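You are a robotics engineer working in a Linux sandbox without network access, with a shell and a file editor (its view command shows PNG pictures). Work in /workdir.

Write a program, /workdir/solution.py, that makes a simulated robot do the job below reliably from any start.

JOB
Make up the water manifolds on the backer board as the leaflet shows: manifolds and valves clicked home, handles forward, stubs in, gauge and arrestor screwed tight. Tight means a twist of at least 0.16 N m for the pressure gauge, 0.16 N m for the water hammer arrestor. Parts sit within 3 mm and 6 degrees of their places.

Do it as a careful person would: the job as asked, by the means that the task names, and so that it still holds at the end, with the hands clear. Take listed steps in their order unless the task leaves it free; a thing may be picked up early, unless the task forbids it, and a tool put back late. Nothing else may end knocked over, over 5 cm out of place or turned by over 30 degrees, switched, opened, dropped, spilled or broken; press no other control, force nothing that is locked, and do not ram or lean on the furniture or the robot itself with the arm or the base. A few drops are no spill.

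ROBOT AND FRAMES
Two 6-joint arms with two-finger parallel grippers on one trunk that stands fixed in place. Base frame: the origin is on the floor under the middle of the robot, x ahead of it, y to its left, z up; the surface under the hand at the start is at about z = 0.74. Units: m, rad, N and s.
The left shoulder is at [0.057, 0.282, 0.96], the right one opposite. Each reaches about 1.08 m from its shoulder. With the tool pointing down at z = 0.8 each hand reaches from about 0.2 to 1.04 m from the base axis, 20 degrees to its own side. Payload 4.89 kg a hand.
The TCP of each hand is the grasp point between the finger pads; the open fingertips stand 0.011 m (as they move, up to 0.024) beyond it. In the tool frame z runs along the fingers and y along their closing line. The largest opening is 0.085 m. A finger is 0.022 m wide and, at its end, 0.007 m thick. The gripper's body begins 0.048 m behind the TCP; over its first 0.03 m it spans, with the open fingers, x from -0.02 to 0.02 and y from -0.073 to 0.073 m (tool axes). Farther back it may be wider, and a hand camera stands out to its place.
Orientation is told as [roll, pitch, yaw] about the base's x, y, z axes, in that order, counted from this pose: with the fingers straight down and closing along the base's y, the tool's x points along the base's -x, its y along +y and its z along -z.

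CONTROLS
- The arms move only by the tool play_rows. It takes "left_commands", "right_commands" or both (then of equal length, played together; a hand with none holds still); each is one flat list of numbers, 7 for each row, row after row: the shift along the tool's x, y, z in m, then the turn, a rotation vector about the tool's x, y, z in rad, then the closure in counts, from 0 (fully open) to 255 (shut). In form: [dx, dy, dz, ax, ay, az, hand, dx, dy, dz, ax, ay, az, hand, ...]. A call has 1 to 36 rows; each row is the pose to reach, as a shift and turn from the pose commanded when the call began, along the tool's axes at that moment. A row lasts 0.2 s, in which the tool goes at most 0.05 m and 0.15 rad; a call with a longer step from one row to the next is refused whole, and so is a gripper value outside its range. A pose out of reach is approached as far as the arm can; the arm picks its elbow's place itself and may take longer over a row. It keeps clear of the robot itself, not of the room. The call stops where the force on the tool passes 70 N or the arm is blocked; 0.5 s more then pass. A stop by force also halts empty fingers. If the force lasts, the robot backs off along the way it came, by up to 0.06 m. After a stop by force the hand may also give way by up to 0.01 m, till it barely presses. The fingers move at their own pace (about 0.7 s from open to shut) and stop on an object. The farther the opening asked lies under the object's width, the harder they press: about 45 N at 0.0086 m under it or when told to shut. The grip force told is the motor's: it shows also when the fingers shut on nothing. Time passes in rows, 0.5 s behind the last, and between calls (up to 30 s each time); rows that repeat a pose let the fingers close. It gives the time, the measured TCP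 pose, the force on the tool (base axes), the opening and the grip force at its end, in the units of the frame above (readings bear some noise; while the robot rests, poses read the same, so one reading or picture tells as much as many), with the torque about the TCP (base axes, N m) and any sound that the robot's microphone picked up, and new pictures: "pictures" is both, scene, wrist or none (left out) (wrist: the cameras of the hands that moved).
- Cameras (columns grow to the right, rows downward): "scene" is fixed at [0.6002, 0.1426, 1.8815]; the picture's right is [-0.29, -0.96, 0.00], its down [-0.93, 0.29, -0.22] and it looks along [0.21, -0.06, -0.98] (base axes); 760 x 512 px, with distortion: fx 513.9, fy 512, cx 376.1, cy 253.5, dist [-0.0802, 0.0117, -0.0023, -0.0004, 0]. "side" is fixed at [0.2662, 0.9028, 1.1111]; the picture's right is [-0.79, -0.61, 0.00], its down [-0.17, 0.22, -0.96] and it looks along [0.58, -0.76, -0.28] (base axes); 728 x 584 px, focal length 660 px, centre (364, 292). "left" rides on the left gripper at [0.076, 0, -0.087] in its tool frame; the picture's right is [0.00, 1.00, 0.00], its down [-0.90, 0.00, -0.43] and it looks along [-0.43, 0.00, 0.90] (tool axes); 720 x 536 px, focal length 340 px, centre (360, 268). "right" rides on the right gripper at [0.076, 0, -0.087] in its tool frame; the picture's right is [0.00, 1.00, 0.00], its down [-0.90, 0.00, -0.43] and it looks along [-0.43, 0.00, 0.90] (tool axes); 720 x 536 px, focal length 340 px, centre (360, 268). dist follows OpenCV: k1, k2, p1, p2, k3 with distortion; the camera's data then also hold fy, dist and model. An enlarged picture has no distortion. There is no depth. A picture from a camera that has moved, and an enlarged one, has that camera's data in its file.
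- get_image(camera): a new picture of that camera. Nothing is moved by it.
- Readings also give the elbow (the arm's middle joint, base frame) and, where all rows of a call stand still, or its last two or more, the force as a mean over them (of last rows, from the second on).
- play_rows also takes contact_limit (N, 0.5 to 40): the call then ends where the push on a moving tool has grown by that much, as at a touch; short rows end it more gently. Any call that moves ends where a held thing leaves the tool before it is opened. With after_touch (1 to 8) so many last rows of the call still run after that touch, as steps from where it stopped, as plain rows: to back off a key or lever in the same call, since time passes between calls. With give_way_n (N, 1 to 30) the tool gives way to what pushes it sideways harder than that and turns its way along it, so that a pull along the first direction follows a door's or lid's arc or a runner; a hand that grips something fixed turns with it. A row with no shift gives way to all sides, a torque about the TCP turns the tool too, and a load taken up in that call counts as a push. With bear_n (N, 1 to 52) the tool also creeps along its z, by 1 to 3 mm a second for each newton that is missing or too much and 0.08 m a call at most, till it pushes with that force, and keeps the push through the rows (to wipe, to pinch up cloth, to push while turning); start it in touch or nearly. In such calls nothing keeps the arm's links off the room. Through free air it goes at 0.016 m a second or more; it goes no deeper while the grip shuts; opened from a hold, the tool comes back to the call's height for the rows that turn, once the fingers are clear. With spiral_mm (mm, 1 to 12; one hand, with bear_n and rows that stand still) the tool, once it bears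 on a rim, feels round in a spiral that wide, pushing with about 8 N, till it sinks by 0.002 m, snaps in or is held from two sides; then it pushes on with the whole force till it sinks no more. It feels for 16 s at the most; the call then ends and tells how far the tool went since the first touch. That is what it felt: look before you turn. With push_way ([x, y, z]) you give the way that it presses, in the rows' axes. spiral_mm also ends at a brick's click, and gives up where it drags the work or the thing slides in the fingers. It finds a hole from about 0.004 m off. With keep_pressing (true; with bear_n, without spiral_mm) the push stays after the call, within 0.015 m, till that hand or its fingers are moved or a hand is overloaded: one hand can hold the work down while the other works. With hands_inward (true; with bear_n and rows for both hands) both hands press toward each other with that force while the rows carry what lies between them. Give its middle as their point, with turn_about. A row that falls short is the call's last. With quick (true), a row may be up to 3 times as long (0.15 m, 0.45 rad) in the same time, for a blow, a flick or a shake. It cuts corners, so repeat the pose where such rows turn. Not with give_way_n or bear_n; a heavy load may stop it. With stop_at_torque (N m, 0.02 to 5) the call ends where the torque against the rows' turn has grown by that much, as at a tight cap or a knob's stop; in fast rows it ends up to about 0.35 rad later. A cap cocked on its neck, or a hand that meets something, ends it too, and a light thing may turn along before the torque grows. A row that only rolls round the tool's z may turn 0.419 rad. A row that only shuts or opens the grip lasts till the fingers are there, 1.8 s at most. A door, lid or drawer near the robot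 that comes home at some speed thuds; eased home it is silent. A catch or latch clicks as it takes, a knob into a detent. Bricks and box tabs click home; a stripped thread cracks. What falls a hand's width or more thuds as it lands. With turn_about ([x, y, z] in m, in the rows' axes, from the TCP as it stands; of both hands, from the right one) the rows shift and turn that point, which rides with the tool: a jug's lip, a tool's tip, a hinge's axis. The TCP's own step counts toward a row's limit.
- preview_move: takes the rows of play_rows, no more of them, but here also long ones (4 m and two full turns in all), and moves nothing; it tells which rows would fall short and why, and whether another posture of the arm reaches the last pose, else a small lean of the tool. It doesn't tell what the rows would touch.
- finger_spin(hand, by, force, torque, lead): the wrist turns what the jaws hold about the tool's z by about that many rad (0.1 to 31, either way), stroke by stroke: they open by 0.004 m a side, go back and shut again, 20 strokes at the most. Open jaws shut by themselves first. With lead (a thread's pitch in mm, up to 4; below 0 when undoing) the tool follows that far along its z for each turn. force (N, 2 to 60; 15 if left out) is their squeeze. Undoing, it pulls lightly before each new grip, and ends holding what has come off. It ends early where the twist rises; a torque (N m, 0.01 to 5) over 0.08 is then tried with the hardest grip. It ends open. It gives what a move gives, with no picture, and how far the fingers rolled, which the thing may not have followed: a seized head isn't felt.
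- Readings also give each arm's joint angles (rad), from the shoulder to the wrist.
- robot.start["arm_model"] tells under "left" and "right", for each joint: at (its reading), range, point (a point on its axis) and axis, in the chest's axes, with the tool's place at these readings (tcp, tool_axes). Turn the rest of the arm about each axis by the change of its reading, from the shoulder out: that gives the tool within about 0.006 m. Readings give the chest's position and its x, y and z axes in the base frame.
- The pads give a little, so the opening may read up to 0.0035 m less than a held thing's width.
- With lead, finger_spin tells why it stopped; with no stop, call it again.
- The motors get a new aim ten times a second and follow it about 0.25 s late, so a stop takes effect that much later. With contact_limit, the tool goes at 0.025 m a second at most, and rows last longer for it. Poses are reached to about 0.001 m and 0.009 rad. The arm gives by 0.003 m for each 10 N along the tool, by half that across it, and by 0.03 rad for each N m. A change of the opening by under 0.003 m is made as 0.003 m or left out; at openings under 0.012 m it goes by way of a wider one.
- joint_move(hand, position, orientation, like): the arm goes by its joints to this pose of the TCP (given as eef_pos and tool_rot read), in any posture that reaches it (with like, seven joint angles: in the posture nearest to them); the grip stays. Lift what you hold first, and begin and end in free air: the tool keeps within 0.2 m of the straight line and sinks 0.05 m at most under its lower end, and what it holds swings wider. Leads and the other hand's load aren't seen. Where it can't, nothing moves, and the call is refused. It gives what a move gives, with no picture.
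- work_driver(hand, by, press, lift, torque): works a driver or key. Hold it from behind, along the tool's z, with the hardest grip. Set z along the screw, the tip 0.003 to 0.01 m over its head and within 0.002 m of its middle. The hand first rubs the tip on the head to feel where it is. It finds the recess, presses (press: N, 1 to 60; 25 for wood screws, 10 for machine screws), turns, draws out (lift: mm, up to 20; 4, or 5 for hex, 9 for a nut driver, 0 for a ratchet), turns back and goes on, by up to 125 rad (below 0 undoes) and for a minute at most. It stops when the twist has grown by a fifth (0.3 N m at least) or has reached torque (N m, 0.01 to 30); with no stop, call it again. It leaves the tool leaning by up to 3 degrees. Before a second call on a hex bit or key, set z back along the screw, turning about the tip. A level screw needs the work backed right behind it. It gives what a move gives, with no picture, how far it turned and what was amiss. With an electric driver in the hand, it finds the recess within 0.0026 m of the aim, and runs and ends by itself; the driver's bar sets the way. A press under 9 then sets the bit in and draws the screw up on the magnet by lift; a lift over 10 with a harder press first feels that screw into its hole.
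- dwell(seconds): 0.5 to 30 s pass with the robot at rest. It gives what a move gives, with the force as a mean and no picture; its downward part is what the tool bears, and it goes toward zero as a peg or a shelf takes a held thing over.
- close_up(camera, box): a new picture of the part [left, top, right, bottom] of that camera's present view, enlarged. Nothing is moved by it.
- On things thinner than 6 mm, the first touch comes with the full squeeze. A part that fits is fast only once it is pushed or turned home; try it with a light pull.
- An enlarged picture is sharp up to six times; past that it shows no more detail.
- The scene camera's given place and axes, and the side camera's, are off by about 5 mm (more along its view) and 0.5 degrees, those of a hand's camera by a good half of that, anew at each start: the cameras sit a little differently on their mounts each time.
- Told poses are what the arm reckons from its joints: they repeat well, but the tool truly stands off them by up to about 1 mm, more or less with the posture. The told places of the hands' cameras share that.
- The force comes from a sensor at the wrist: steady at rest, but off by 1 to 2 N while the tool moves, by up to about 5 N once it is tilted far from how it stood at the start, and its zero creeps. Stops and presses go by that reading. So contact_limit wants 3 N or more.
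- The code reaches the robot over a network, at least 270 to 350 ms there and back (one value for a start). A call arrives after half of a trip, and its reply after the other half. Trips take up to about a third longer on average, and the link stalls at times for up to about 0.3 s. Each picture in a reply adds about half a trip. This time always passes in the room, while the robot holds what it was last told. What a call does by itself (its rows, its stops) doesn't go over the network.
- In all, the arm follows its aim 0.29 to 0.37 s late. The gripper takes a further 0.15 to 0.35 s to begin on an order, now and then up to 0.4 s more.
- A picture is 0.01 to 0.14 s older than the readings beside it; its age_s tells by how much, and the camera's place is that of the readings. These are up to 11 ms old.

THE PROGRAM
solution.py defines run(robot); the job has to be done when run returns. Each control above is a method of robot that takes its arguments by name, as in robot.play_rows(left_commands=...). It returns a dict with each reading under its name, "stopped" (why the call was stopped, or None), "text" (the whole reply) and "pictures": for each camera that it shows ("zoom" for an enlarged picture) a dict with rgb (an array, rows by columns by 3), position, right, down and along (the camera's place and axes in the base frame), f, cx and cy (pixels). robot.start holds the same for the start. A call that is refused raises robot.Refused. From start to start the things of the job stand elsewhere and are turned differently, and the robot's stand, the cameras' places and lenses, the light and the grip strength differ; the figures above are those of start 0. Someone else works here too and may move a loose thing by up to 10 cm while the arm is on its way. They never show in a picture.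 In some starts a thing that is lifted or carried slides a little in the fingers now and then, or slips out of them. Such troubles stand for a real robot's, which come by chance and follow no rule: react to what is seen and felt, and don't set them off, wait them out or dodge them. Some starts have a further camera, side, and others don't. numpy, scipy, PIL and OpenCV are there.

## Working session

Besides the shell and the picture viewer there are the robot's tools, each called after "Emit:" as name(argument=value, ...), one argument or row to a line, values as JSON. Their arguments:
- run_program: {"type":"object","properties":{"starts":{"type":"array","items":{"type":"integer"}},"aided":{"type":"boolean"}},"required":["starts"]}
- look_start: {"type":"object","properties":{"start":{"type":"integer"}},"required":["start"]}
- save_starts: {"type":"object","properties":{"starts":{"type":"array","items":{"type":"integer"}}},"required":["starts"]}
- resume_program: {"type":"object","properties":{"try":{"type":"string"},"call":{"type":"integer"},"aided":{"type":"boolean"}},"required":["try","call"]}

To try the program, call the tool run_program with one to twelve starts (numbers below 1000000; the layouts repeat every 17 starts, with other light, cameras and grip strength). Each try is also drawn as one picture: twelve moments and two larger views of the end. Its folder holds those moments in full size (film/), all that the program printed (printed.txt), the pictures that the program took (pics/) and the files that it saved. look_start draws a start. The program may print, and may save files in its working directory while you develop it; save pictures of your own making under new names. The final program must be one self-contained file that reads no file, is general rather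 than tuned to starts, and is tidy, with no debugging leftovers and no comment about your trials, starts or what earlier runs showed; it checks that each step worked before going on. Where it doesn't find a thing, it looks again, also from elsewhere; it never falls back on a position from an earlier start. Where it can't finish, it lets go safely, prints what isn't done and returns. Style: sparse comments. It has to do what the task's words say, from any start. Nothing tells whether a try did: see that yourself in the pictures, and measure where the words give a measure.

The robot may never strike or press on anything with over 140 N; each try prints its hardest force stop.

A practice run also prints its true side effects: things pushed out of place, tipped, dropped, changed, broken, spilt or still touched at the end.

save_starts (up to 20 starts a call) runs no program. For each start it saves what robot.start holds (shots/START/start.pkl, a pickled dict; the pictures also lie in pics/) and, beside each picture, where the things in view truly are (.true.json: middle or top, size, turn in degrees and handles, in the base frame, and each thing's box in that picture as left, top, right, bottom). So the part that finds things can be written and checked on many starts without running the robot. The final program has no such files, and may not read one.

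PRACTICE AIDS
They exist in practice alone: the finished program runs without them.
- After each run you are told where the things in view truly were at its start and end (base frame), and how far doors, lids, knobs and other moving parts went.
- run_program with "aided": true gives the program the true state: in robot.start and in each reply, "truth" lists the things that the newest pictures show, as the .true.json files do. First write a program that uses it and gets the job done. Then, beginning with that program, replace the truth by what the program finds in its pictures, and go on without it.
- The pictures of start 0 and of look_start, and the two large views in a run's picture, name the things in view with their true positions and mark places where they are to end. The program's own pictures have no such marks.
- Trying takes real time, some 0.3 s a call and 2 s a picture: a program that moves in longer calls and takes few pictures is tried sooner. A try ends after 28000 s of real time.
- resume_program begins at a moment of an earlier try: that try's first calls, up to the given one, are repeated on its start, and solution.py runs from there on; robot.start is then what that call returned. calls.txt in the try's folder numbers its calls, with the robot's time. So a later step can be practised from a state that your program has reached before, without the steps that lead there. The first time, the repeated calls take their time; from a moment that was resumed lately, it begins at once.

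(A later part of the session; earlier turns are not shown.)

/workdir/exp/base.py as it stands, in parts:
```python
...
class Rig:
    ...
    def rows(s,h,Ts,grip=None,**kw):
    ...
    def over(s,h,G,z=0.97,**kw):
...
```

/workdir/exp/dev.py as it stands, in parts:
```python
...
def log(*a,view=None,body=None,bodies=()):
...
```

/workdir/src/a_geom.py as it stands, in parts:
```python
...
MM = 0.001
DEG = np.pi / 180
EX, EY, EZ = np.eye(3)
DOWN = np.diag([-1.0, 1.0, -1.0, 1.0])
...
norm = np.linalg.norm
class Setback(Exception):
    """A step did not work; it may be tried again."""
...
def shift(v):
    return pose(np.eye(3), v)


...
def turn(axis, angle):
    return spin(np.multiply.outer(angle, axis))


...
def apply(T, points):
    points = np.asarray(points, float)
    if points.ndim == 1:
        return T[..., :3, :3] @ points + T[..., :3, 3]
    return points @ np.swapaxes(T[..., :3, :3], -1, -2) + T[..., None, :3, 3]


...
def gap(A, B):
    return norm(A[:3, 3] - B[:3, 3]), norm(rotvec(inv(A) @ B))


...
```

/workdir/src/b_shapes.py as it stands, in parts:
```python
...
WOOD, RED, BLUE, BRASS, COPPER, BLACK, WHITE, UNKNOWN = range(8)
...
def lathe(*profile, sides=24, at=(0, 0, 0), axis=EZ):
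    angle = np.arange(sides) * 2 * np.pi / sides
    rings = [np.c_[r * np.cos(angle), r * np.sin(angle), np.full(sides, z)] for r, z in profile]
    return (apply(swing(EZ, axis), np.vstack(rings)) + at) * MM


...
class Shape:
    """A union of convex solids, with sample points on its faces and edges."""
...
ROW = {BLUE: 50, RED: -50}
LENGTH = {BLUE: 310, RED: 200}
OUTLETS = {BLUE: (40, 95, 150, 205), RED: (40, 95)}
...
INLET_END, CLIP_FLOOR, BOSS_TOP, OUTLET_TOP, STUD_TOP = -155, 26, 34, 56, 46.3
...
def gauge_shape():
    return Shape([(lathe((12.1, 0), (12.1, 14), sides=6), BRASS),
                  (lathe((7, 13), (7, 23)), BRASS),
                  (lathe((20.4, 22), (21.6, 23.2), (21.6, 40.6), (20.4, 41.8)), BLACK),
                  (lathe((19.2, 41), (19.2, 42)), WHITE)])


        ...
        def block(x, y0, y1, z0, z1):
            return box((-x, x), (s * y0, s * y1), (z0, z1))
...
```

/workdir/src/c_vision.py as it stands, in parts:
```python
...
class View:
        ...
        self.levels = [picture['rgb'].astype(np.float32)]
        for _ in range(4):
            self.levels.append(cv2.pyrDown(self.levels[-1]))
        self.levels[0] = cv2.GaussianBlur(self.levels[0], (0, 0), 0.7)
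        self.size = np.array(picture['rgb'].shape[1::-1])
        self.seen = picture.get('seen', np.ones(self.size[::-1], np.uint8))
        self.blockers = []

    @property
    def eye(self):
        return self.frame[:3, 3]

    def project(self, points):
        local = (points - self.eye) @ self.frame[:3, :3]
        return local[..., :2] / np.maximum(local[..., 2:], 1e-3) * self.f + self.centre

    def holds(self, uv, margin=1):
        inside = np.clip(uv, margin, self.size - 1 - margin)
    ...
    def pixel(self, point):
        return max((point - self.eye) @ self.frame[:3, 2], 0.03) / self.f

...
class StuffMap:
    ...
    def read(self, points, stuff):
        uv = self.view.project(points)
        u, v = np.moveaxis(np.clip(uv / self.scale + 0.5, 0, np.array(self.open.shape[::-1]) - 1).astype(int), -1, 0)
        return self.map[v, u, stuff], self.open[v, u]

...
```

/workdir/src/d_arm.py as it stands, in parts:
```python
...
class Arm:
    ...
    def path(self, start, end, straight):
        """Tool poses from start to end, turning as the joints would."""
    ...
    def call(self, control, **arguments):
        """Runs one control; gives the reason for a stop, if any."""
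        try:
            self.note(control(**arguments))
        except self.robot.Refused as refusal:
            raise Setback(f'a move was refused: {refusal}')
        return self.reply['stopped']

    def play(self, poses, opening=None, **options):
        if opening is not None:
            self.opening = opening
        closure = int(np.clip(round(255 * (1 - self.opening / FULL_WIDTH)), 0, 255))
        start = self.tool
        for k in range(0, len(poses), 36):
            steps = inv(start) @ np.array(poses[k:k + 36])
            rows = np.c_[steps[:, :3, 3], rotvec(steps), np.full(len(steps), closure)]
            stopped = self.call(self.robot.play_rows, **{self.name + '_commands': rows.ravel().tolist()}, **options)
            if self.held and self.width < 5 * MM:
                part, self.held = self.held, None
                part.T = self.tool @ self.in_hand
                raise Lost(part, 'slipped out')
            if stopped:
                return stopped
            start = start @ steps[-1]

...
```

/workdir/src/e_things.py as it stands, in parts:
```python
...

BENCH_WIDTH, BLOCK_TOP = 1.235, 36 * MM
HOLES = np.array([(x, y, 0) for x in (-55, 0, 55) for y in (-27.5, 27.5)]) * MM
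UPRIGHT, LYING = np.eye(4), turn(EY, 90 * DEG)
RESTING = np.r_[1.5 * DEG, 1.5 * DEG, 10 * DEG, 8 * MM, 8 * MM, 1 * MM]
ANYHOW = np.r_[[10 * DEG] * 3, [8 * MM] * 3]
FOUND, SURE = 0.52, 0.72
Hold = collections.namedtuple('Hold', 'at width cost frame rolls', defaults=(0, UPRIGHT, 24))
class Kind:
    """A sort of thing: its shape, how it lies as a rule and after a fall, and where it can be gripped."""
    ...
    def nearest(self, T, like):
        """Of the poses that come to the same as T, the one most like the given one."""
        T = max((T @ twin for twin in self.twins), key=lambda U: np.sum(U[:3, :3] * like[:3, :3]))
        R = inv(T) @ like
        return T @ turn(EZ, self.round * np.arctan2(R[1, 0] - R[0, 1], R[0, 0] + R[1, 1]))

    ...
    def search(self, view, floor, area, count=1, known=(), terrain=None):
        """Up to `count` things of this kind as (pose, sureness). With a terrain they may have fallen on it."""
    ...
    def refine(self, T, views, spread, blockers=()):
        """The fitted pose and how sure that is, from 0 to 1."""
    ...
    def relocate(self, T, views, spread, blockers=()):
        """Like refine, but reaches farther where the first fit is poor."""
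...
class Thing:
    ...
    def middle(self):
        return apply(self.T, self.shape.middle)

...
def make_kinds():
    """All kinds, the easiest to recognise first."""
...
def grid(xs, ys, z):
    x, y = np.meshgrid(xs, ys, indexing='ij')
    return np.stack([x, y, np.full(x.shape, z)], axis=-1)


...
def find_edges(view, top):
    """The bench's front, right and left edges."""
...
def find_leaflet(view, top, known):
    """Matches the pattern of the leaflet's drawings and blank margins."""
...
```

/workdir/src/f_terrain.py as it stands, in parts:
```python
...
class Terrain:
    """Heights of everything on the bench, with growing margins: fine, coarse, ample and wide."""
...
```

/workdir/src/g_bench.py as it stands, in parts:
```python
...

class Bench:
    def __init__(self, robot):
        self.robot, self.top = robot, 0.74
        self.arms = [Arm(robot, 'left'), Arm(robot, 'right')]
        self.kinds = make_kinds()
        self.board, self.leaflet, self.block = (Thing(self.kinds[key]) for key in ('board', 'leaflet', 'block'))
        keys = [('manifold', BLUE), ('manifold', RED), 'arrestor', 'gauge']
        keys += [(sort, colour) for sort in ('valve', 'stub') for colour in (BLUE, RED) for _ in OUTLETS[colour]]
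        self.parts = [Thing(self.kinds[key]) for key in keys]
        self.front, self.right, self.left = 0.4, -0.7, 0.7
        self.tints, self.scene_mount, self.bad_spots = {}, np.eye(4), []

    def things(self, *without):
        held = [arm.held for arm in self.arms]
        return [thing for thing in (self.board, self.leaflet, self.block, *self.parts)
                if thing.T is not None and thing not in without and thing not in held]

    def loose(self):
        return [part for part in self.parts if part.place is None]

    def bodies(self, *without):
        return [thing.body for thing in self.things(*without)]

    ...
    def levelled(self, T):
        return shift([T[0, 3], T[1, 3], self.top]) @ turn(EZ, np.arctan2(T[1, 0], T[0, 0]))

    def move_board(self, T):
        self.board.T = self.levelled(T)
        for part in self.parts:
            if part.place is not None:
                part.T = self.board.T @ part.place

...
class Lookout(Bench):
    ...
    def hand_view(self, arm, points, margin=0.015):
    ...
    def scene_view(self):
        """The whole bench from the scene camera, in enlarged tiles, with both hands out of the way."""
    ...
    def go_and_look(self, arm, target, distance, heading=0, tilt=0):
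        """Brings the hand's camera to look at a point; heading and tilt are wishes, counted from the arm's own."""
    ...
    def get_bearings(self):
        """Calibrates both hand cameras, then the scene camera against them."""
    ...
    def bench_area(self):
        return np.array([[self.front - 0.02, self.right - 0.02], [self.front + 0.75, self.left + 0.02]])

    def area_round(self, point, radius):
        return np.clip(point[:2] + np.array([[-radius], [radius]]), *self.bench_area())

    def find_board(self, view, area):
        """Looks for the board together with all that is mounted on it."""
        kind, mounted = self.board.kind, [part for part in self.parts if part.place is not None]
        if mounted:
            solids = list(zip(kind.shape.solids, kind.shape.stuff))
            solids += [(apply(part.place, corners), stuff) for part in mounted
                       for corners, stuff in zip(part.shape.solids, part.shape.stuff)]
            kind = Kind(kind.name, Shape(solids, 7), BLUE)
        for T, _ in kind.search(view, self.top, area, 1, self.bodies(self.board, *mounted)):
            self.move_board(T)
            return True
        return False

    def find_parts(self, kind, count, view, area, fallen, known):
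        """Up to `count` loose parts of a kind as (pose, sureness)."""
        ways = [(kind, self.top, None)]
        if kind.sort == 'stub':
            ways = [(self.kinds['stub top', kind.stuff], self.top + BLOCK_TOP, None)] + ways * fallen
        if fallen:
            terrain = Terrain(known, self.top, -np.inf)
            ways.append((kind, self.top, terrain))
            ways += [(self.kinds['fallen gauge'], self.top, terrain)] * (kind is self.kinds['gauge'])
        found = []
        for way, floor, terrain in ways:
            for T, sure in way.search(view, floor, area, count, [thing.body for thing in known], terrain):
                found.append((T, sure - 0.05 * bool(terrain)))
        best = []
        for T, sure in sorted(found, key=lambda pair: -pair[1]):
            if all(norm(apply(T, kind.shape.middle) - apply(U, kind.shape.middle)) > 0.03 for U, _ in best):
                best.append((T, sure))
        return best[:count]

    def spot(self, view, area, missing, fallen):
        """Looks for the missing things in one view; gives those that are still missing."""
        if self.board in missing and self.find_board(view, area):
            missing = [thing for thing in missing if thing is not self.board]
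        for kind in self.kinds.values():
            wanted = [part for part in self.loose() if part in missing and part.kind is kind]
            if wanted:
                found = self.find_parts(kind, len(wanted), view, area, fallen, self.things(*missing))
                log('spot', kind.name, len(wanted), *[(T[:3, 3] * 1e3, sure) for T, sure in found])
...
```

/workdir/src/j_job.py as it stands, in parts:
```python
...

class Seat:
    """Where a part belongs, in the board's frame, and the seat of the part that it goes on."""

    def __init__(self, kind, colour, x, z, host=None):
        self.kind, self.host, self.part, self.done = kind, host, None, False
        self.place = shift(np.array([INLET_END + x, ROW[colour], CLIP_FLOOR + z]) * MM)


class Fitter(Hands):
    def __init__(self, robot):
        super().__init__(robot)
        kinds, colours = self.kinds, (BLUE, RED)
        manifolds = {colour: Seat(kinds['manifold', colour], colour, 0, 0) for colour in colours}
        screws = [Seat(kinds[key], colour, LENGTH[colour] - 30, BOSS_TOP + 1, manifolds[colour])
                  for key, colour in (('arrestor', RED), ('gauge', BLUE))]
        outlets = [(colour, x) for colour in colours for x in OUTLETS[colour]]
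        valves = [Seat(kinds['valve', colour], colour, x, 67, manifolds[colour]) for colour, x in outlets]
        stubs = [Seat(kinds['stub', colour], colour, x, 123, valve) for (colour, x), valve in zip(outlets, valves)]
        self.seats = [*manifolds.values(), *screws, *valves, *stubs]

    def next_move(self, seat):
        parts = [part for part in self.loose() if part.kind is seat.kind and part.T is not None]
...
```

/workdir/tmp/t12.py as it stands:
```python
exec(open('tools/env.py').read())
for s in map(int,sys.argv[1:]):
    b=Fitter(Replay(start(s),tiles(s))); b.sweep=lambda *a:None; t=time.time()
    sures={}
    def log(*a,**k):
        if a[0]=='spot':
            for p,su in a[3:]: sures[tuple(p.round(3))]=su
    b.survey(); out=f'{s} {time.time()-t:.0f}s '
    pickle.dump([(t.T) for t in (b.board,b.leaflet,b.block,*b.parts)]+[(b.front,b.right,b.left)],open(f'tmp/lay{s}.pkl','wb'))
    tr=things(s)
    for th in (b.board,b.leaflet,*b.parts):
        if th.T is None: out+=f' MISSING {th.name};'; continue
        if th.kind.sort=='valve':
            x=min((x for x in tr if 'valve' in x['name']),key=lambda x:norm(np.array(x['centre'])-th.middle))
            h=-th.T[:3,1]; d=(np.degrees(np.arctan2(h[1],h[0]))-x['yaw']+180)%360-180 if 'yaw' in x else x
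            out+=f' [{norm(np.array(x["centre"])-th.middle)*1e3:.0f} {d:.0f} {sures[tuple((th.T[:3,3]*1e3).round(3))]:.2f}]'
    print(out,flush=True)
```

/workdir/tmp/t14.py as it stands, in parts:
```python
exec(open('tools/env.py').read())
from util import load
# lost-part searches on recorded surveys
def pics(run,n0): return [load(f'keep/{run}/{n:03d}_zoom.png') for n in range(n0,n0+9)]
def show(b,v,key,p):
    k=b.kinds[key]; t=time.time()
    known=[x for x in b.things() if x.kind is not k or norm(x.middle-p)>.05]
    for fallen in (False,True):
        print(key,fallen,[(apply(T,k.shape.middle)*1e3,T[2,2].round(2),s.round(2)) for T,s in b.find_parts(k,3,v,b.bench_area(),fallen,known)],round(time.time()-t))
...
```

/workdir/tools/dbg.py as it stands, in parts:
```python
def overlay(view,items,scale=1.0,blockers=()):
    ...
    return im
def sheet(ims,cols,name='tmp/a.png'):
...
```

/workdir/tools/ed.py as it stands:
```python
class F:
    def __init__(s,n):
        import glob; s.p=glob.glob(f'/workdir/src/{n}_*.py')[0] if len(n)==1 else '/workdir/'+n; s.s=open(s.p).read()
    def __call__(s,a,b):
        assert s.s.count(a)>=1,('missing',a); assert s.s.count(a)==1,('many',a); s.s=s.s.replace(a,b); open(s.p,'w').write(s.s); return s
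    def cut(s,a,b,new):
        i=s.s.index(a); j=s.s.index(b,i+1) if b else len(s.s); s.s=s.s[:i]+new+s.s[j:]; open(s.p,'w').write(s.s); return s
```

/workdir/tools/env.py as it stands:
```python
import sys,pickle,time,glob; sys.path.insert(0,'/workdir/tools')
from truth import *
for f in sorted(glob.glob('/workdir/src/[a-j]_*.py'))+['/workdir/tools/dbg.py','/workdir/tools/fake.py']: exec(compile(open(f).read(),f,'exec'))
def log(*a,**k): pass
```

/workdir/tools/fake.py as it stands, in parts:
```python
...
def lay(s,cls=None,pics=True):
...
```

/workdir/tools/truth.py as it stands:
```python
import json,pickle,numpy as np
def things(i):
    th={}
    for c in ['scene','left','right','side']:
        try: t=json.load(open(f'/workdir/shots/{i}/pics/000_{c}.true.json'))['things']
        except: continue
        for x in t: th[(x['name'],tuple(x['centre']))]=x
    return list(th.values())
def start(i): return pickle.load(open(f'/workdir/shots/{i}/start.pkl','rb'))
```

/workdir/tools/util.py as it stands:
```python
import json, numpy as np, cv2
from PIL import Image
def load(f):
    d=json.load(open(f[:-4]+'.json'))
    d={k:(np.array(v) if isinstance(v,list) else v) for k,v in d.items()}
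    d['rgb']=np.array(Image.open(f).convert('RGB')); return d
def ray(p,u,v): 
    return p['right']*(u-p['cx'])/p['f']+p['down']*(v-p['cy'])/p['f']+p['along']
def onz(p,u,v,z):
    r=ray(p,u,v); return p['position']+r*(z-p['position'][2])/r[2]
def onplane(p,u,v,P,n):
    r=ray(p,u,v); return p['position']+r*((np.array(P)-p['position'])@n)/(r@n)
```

View /workdir/tmp/a.png

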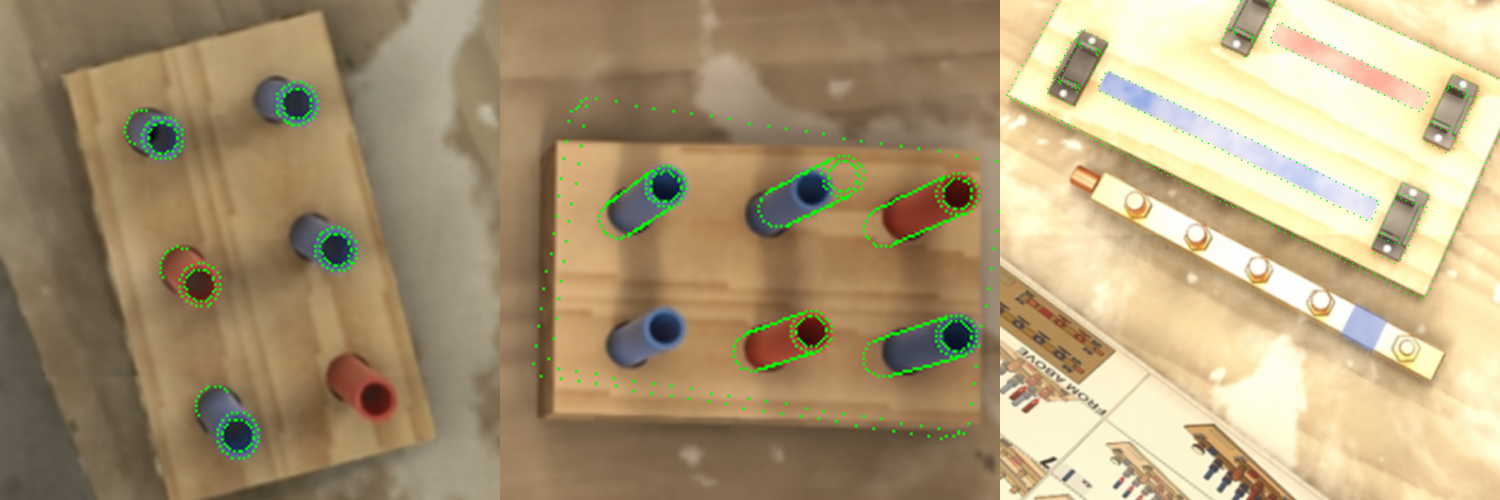

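```bash
cd /workdir; python - <<'EOF'
import sys; sys.path.insert(0,'tools')
from ed import F
F('b')("(lathe((5.8, foot - 0.05), (5.8, 45.05)), UNKNOWN)","(lathe((5.8, foot - 0.05), (5.8, 45.05)), colour)")
F('e')("""        own = apply(rest, shape.skin[shape.skin_stuff == self.stuff])
""","""        own = apply(rest, shape.skin[(shape.skin_stuff == self.stuff) & (shape.skin_normal @ rest[2, :3] > 0.6)])
""")
EOF
python tmp/t14.py; export OMP_NUM_THREADS=1 OPENBLAS_NUM_THREADS=1
python - <<'EOF'
import re
s=open('/workdir/tmp/t12.py').read()
s=s.replace("        if th.kind.sort=='valve':","""        if th.kind.sort=='stub' and abs(th.middle[2]-.797)>.003: out+=' BADSTUB'
        if th.kind.sort=='stub': out+=f" {sures[tuple((th.T[:3,3]*1e3).round(3))]:.2f}"
        if th.kind.sort in('screw','manifold'): out+=f" <{sures[tuple((th.T[:3,3]*1e3).round(3))]:.2f}>"
        if th.kind.sort=='valve':""").replace("""out+=f' [{norm(np.array(x["centre"])-th.middle)*1e3:.0f} {d:.0f} {sures[tuple((th.T[:3,3]*1e3).round(3))]:.2f}]'""","""out+='' if abs(d)>176 else f' BADVALVE {d}'""")
open('/workdir/tmp/t12.py','w').write(s)
EOF
(python tmp/t12.py 0 1 2 3 4 5 6 7 8 > tmp/o1 2>&1 &  python tmp/t12.py 9 10 11 12 13 14 15 16 > tmp/o2 2>&1; wait); cat tmp/o1 tmp/o2
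```

```text
('valve', 2) False [(array([650.22, 416.84, 754.43]), np.float64(0.0), np.float64(0.88)), (array([770.55, 273.96, 772.02]), np.float64(1.0), np.float64(0.67))] 3
('valve', 2) True [(array([650.22, 416.84, 754.43]), np.float64(0.0), np.float64(0.88)), (array([770.55, 273.96, 772.02]), np.float64(1.0), np.float64(0.67))] 11
gauge False [] 2
gauge True [(array([ 678.7 , -210.84,  760.08]), np.float64(-1.0), np.float64(0.88))] 10
0 12s  <0.88> <0.84> <0.90> <0.95> 0.92 0.90 0.89 0.88 0.85 0.83
1 15s  <0.89> <0.90> <0.87> <0.89> 0.87 0.86 0.83 0.71 0.89 0.83
2 21s  <0.58> <0.77> <0.70> <0.81> 0.90 0.85 0.81 0.81 0.86 0.82
3 17s  <0.85> <0.91> <0.84> <0.93> 0.90 0.90 0.89 0.87 0.88 0.84
4 22s  <0.89> <0.81> <0.88> <0.82> 0.72 0.72 0.71 BADSTUB 0.75 0.78 0.78
5 16s  <0.70> <0.88> <0.92> <0.76> 0.86 0.85 0.84 0.83 0.89 0.83
6 14s  <0.76> <0.92> <0.87> <0.87> 0.86 0.84 0.84 0.77 0.87 0.83
7 21s  <0.78> <0.84> <0.89> <0.94> 0.87 0.86 0.85 0.83 0.83 0.81
8 15s  <0.78> <0.84> <0.79> <0.81> 0.88 0.87 0.84 0.84 0.87 0.83
9 15s  <0.65> <0.85> <0.85> <0.85> 0.86 0.85 0.84 0.83 0.83 0.81
10 14s  <0.85> <0.87> <0.90> <0.91> 0.88 0.87 0.86 0.83 0.86 0.84
11 17s  <0.87> <0.84> <0.87> <0.75> 0.86 0.85 0.84 0.82 0.85 0.84
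12 41s  MISSING cold manifold; <0.90> <0.83> <0.88> 0.82 0.81 0.79 0.59 0.90 0.84
13 17s  <0.89> <0.93> <0.88> <0.78> 0.92 0.90 0.90 0.87 0.88 0.85
14 13s  <0.87> <0.90> <0.89> <0.94> 0.90 0.89 0.89 0.89 0.87 0.85
15 21s  <0.90> <0.90> <0.87> <0.89> 0.90 0.88 0.86 0.86 0.85 0.84
16 16s  <0.86> <0.89> <0.84> <0.85> 0.86 0.85 0.83 0.82 0.81 0.81
```

```bash
cd /workdir; cat > tmp/t13.py <<'EOF'
exec(open('tools/env.py').read())
ims=[]
for s,k,r in ((4,13,.11),(2,0,.2),(9,0,.2)):
    b=lay(s); v=b.scene_view(); p=b.parts[k].middle if k==0 else b.block.middle
    print(s,v.tint,b.parts[k].middle,b.parts[k].T[:3,2])
    u=v.project(p).astype(int); h=int(r/v.pixel(p))
    im=overlay(v,b.bodies(b.leaflet),1)[u[1]-h:u[1]+h,u[0]-h:u[0]+h]
    ims.append(cv2.resize(im,(500,500),interpolation=cv2.INTER_CUBIC))
sheet(ims,3)
EOF
python tmp/t13.py
```

```text
4 [142.46 116.16  88.51] [ 0.63 -0.45  0.79] [-0. -0.  1.]
2 [177.42 154.39 123.83] [0.85 0.04 0.77] [ 0.02 -0.    1.  ]
9 [177.17 159.79 132.41] [ 0.83 -0.    0.77] [ 0.02 -0.01  1.  ]
```

View /workdir/tmp/a.png

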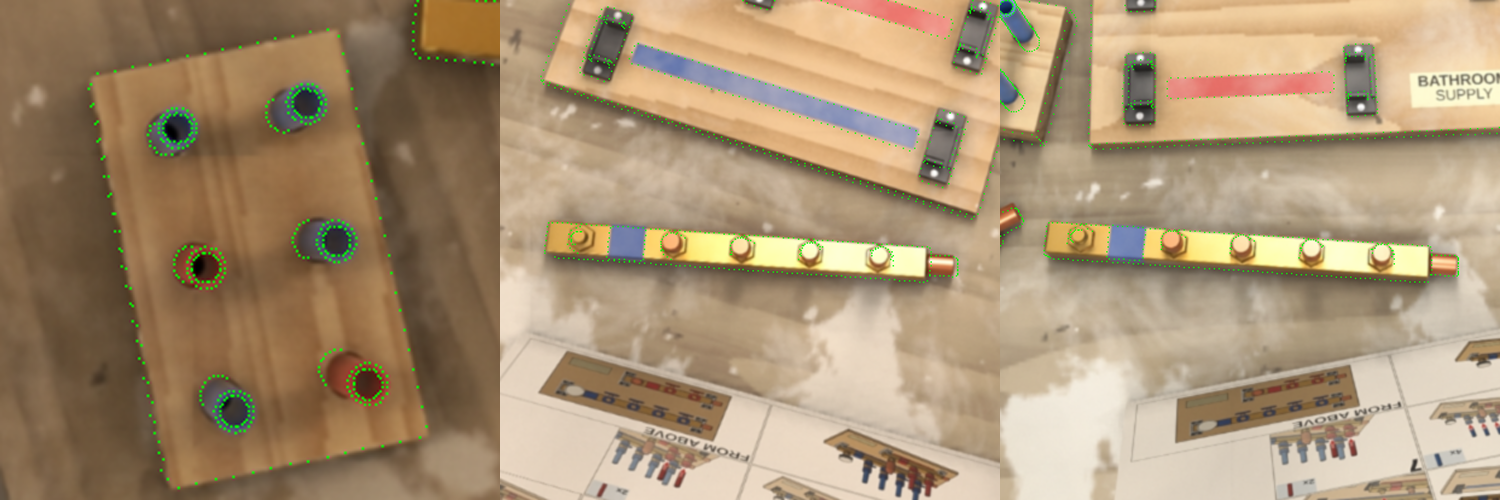

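```bash
cd /workdir; python - <<'EOF'
import sys; sys.path.insert(0,'tools')
from ed import F
d=F('d')
d("""            stopped = self.call(self.robot.play_rows, **{self.name + '_commands': rows.ravel().tolist()}, **options)
            if self.held and self.width < 5 * MM:
""","""            stopped = self.call(self.robot.play_rows, **{self.name + '_commands': rows.ravel().tolist()}, **options)
            if self.held and 'left the tool' in str(stopped):
                self.call(self.robot.play_rows, **{self.name + '_commands': [0, 0, 0, 0, 0, 0, closure] * 5})
            if self.held and self.width < 5 * MM:
""")
e=F('e')
e("""UPRIGHT, LYING = np.eye(4), turn(EY, 90 * DEG)
""","""UPRIGHT, LYING = np.eye(4), turn(EY, -90 * DEG)
""")
e("FOUND, SURE = 0.52, 0.72","FOUND, LIKELY, SURE = 0.52, 0.62, 0.72")
e("self.twins = (UPRIGHT, turn(EY, np.pi)) if","self.twins = (UPRIGHT, DOWN) if")
e("""        self.T = self.place = self.columns = None

""","""        self.T = self.place = self.columns = None
        self.last_held = None

    def seen_at(self, T):
        \"\"\"Takes a sighting over. Where both ends look alike, the top is the one that it was, or as laid out.\"\"\"
        self.T = self.kind.nearest(T, LYING if self.last_held is None else self.last_held)

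""")
e("""        rolled = LYING @ turn(EZ, np.array([-8, -35, -62, -90]) * DEG)
""","""        rolled = LYING @ turn(EZ, np.array([8, 35, 62, 90]) * DEG)
""")
e("[Hold((0, 0, 21), 26.5)], 'valve')","[Hold((0, 0, 21), 26.5), Hold((0, 0, -21), 26.5, 0, DOWN)], 'valve')")
e("""    kinds['gauge'] = Kind('pressure gauge', gauge_shape(), WHITE, holds=[Hold((0, 0, 32), 43)], sort='screw')
""","""    kinds['gauge'] = Kind('pressure gauge', gauge_shape(), WHITE,
                          holds=[Hold((0, 0, 32), 43), Hold((0, 0, 7), 23, 3)], sort='screw')
""")
e("holds=[Hold((0, 0, 28), 16)], sort='stub')","holds=[Hold((0, 0, 28), 16), Hold((0, 0, -28), 16, 0, DOWN)], sort='stub')")
EOF
python - <<'EOF'
exec(open('/workdir/tools/env.py').read())
k=make_kinds()['valve',BLUE]
for r in k.rests+k.falls: print(r[:3,0],-r[:3,1],r[2,3])
EOF
```

```text
[1. 0. 0.] [-0. -1. -0.] 0.032049999999999995
[0.   0.14 0.99] [ 0.   -0.99  0.14] 0.013494402745565124
[0.   0.57 0.82] [ 0.   -0.82  0.57] 0.013448628424238572
[0.   0.88 0.47] [ 0.   -0.47  0.88] 0.013491776164757798
[0. 1. 0.] [ 0. -0.  1.] 0.013500000000000009
```

```bash
cd /workdir; python - <<'EOF'
import sys; sys.path.insert(0,'tools')
from ed import F
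e=F('e')
e.cut("        self.last_held = None\n","    @property\n    def middle",'''        self.handled = None

    def left_at(self, T):
        self.T = self.handled = T

    def seen_at(self, T):
        """Takes a sighting over. Of two like ends, the top is the one that it was; parts are laid out with x up."""
        if self.handled is not None:
            self.left_at(self.kind.nearest(T, self.handled))
        else:
            self.T = T @ self.kind.twins[-1] if T[2, 0] < -0.5 else T

''')
F('d')("                part.T = self.tool @ self.in_hand\n","                part.left_at(self.tool @ self.in_hand)\n")
g=F('g')
g.cut("    def find_board(",None,'''    def find_board(self, view, area):
        """Looks for the board together with all that is mounted on it."""
        kind, mounted = self.board.kind, [part for part in self.parts if part.place is not None]
        if mounted:
            solids = list(zip(kind.shape.solids, kind.shape.stuff))
            solids += [(apply(part.place, corners), stuff) for part in mounted
                       for corners, stuff in zip(part.shape.solids, part.shape.stuff)]
            kind = Kind(kind.name, Shape(solids, 7), BLUE)
        for T, _ in kind.search(view, self.top, area, 1, self.bodies(self.board, *mounted)):
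            self.move_board(T)
            return True
        return False

    def find_parts(self, kind, count, view, area, fallen, known):
        """Up to `count` loose parts of a kind as (pose, sureness)."""
        ways, bodies = [(kind, self.top, None)], [thing.body for thing in known]
        if kind.sort == 'stub':
            ways = [(self.kinds['stub top', kind.stuff], self.top + BLOCK_TOP, None)] + ways * fallen
        found = []
        if fallen:
            terrain = Terrain(known, self.top, -np.inf)
            ways.append((kind, self.top, terrain))
            ways += [(self.kinds['fallen gauge'], self.top, terrain)] * (kind is self.kinds['gauge'])
            found = [kind.relocate(T, [view], ANYHOW, bodies) for T in self.open_seats(kind)]
            found = [(T, sure - 0.1) for T, sure in found if sure > SURE]
        for way, floor, terrain in ways:
            found += [(T, sure - 0.05 * bool(terrain)) for T, sure in way.search(view, floor, area, count, bodies, terrain)]
        best = []
        for T, sure in sorted(found, key=lambda pair: -pair[1]):
            if all(norm(apply(T, kind.shape.middle) - apply(U, kind.shape.middle)) > 0.025 for U, _ in best):
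                best.append((T, sure))
        return best[:count]

    def spot(self, view, area, fallen, least):
        """Looks for the missing parts in one view; gives the places of doubtful sightings."""
        if self.leaflet.T is None:
            self.leaflet.T = find_leaflet(view, self.top, self.bodies())
        view.blockers += [self.leaflet.body] * (self.leaflet.T is not None and not fallen)
        doubts = []
        for kind in self.kinds.values():
            wanted = [part for part in self.missing() if part.kind is kind]
            found = self.find_parts(kind, len(wanted), view, area, fallen, self.things()) if wanted else []
            log('spot', kind.name, len(wanted), *[(T[:3, 3] * 1e3, sure) for T, sure in found]) if wanted else 0
            for T, sure in found:
                if sure > least:
                    wanted.sort(key=lambda part: 0.2 if part.handled is None else gap(part.handled, T)[0])
                    wanted.pop(0).seen_at(T)
                else:
                    doubts.append(apply(T, kind.shape.middle))
        self.place_block()
        return doubts

    def place_block(self):
        """Puts the block's holes under the stubs that stand in it."""
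        stubs = [part for part in self.loose() if part.T is not None and part.kind.sort == 'stub'
                 and abs(part.T[2, 2]) > 0.96 and part.handled is None]
        if len(stubs) >= 2:
            at = np.array([part.middle * [1, 1, 0] for part in stubs])
            poses = (shift(at)[:, None, None] @ turn(EZ, np.arange(90) * 2 * DEG)[:, None] @ shift(-HOLES)).reshape(-1, 4, 4)
            miss = norm(apply(poses, HOLES)[:, :, None] - at, axis=-1).min(1).clip(0, 0.02).sum(1)
            if self.block.T is not None:
                miss += 0.1 * norm(poses[:, :2, 3] - self.block.T[:2, 3], axis=1)
            self.block.T = self.levelled(poses[miss.argmin()])
            holes = apply(self.block.T, HOLES + STUB_HEIGHT * EZ)
            for part in stubs:
                off = norm(holes - part.middle, axis=1)
                if 5 * MM < off.min() < 20 * MM:
                    part.T = shift(holes[off.argmin()])

    def look_about(self, hints):
        """Hand camera views with their areas: first of the hinted places, then all over the bench."""
        stations = grid(self.front + np.array([0.12, 0.4]), np.linspace(self.left - 0.15, self.right + 0.15, 5), 0)
        stations = list(stations.swapaxes(0, 1).reshape(-1, 3))
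        for points, heading, tilt in ((hints, 0, 15), (hints, 90, 0), (stations, 0, 15), (stations, 90, 0)):
            for point in points:
                point = np.r_[point[:2], self.top]
                for arm in self.arms[::1 if point[1] > 0 else -1]:
                    try:
                        self.go_and_look(arm, point, 0.33, heading * DEG, tilt * DEG)
                    except Setback:
                        continue
                    yield self.hand_view(arm, [point], 0.3), self.area_round(point, 0.25)
                    break

    def survey(self, lost=()):
        """Checks what is known against the scene camera and looks for the rest, with the hands if need be."""
        view, first = self.scene_view(), self.board.T is None
        if first:
            self.front, self.right, self.left = find_edges(view, self.top)
        lost = list(lost)
        for thing in (self.board, *self.loose()):
            if thing.T is not None and thing not in lost:
                T, sure = thing.kind.refine(thing.T, [view], RESTING, self.bodies(thing, *lost))
                lost += [thing] * bool(sure < FOUND - 0.1 or gap(T, thing.T)[0] > 10 * MM)
        hints = [thing.middle for thing in lost if thing.T is not None]
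        for part in set(lost) & set(self.loose()):
            part.T = None
        located = not (first or self.board in lost) or self.find_board(view, self.bench_area())
        doubts = self.spot(view, self.bench_area(), False, LIKELY if first else SURE)
        if not first:
            doubts = self.spot(view, self.bench_area(), True, SURE)
        log('survey', [thing.name for thing in lost], [thing.name for thing in self.missing()], view=view, bodies=self.bodies(self.leaflet))
        if not located and not any(self.find_board(*sight) for sight in self.look_about(hints)):
            raise Setback('the backer board is not found')
        self.get_bearings()
        if self.missing():
            for view, area in self.look_about(doubts + hints):
                self.spot(view, area, True, LIKELY)
                log('sweep', area.mean(0), [thing.name for thing in self.missing()], view=view, bodies=self.bodies(self.leaflet))
                if not self.missing():
                    break


''')
g("""    def bodies(self, *without):""","""    def missing(self):
        return [part for part in self.loose() if part.T is None]

    def open_seats(self, kind):
        return [self.board.T @ seat.place for seat in self.seats if seat.kind is kind and seat.part is None
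                and self.board.T is not None and (seat.host is None or seat.host.part)]

    def bodies(self, *without):""")
g("""class Bench:
""",'''class Seat:
    """Where a part belongs, in the board's frame, and the seat of the part that it goes on."""

    def __init__(self, kind, colour, x, z, host=None):
        self.kind, self.host, self.part, self.done = kind, host, None, False
        self.place = shift(np.array([INLET_END + x, ROW[colour], CLIP_FLOOR + z]) * MM)


def make_seats(kinds):
    """All seats, in the leaflet's order."""
    manifolds = {colour: Seat(kinds['manifold', colour], colour, 0, 0) for colour in (BLUE, RED)}
    screws = [Seat(kinds[key], colour, LENGTH[colour] - 30, BOSS_TOP + 1, manifolds[colour])
              for key, colour in (('arrestor', RED), ('gauge', BLUE))]
    outlets = [(colour, x) for colour in manifolds for x in OUTLETS[colour]]
    valves = [Seat(kinds['valve', colour], colour, x, 67, manifolds[colour]) for colour, x in outlets]
    stubs = [Seat(kinds['stub', colour], colour, x, 123, valve) for (colour, x), valve in zip(outlets, valves)]
    return [*manifolds.values(), *screws, *valves, *stubs]


class Bench:
''')
g.cut("        keys = [('manifold', BLUE)","        self.front, self.right, self.left = 0.4","""        self.seats = make_seats(self.kinds)
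        self.parts = [Thing(seat.kind) for seat in self.seats]
""")
e("BENCH_WIDTH, BLOCK_TOP = 1.235, 36 * MM","BENCH_WIDTH, BLOCK_TOP, STUB_HEIGHT = 1.235, 36 * MM, 57 * MM")
EOF
```

```text
(no output)
```

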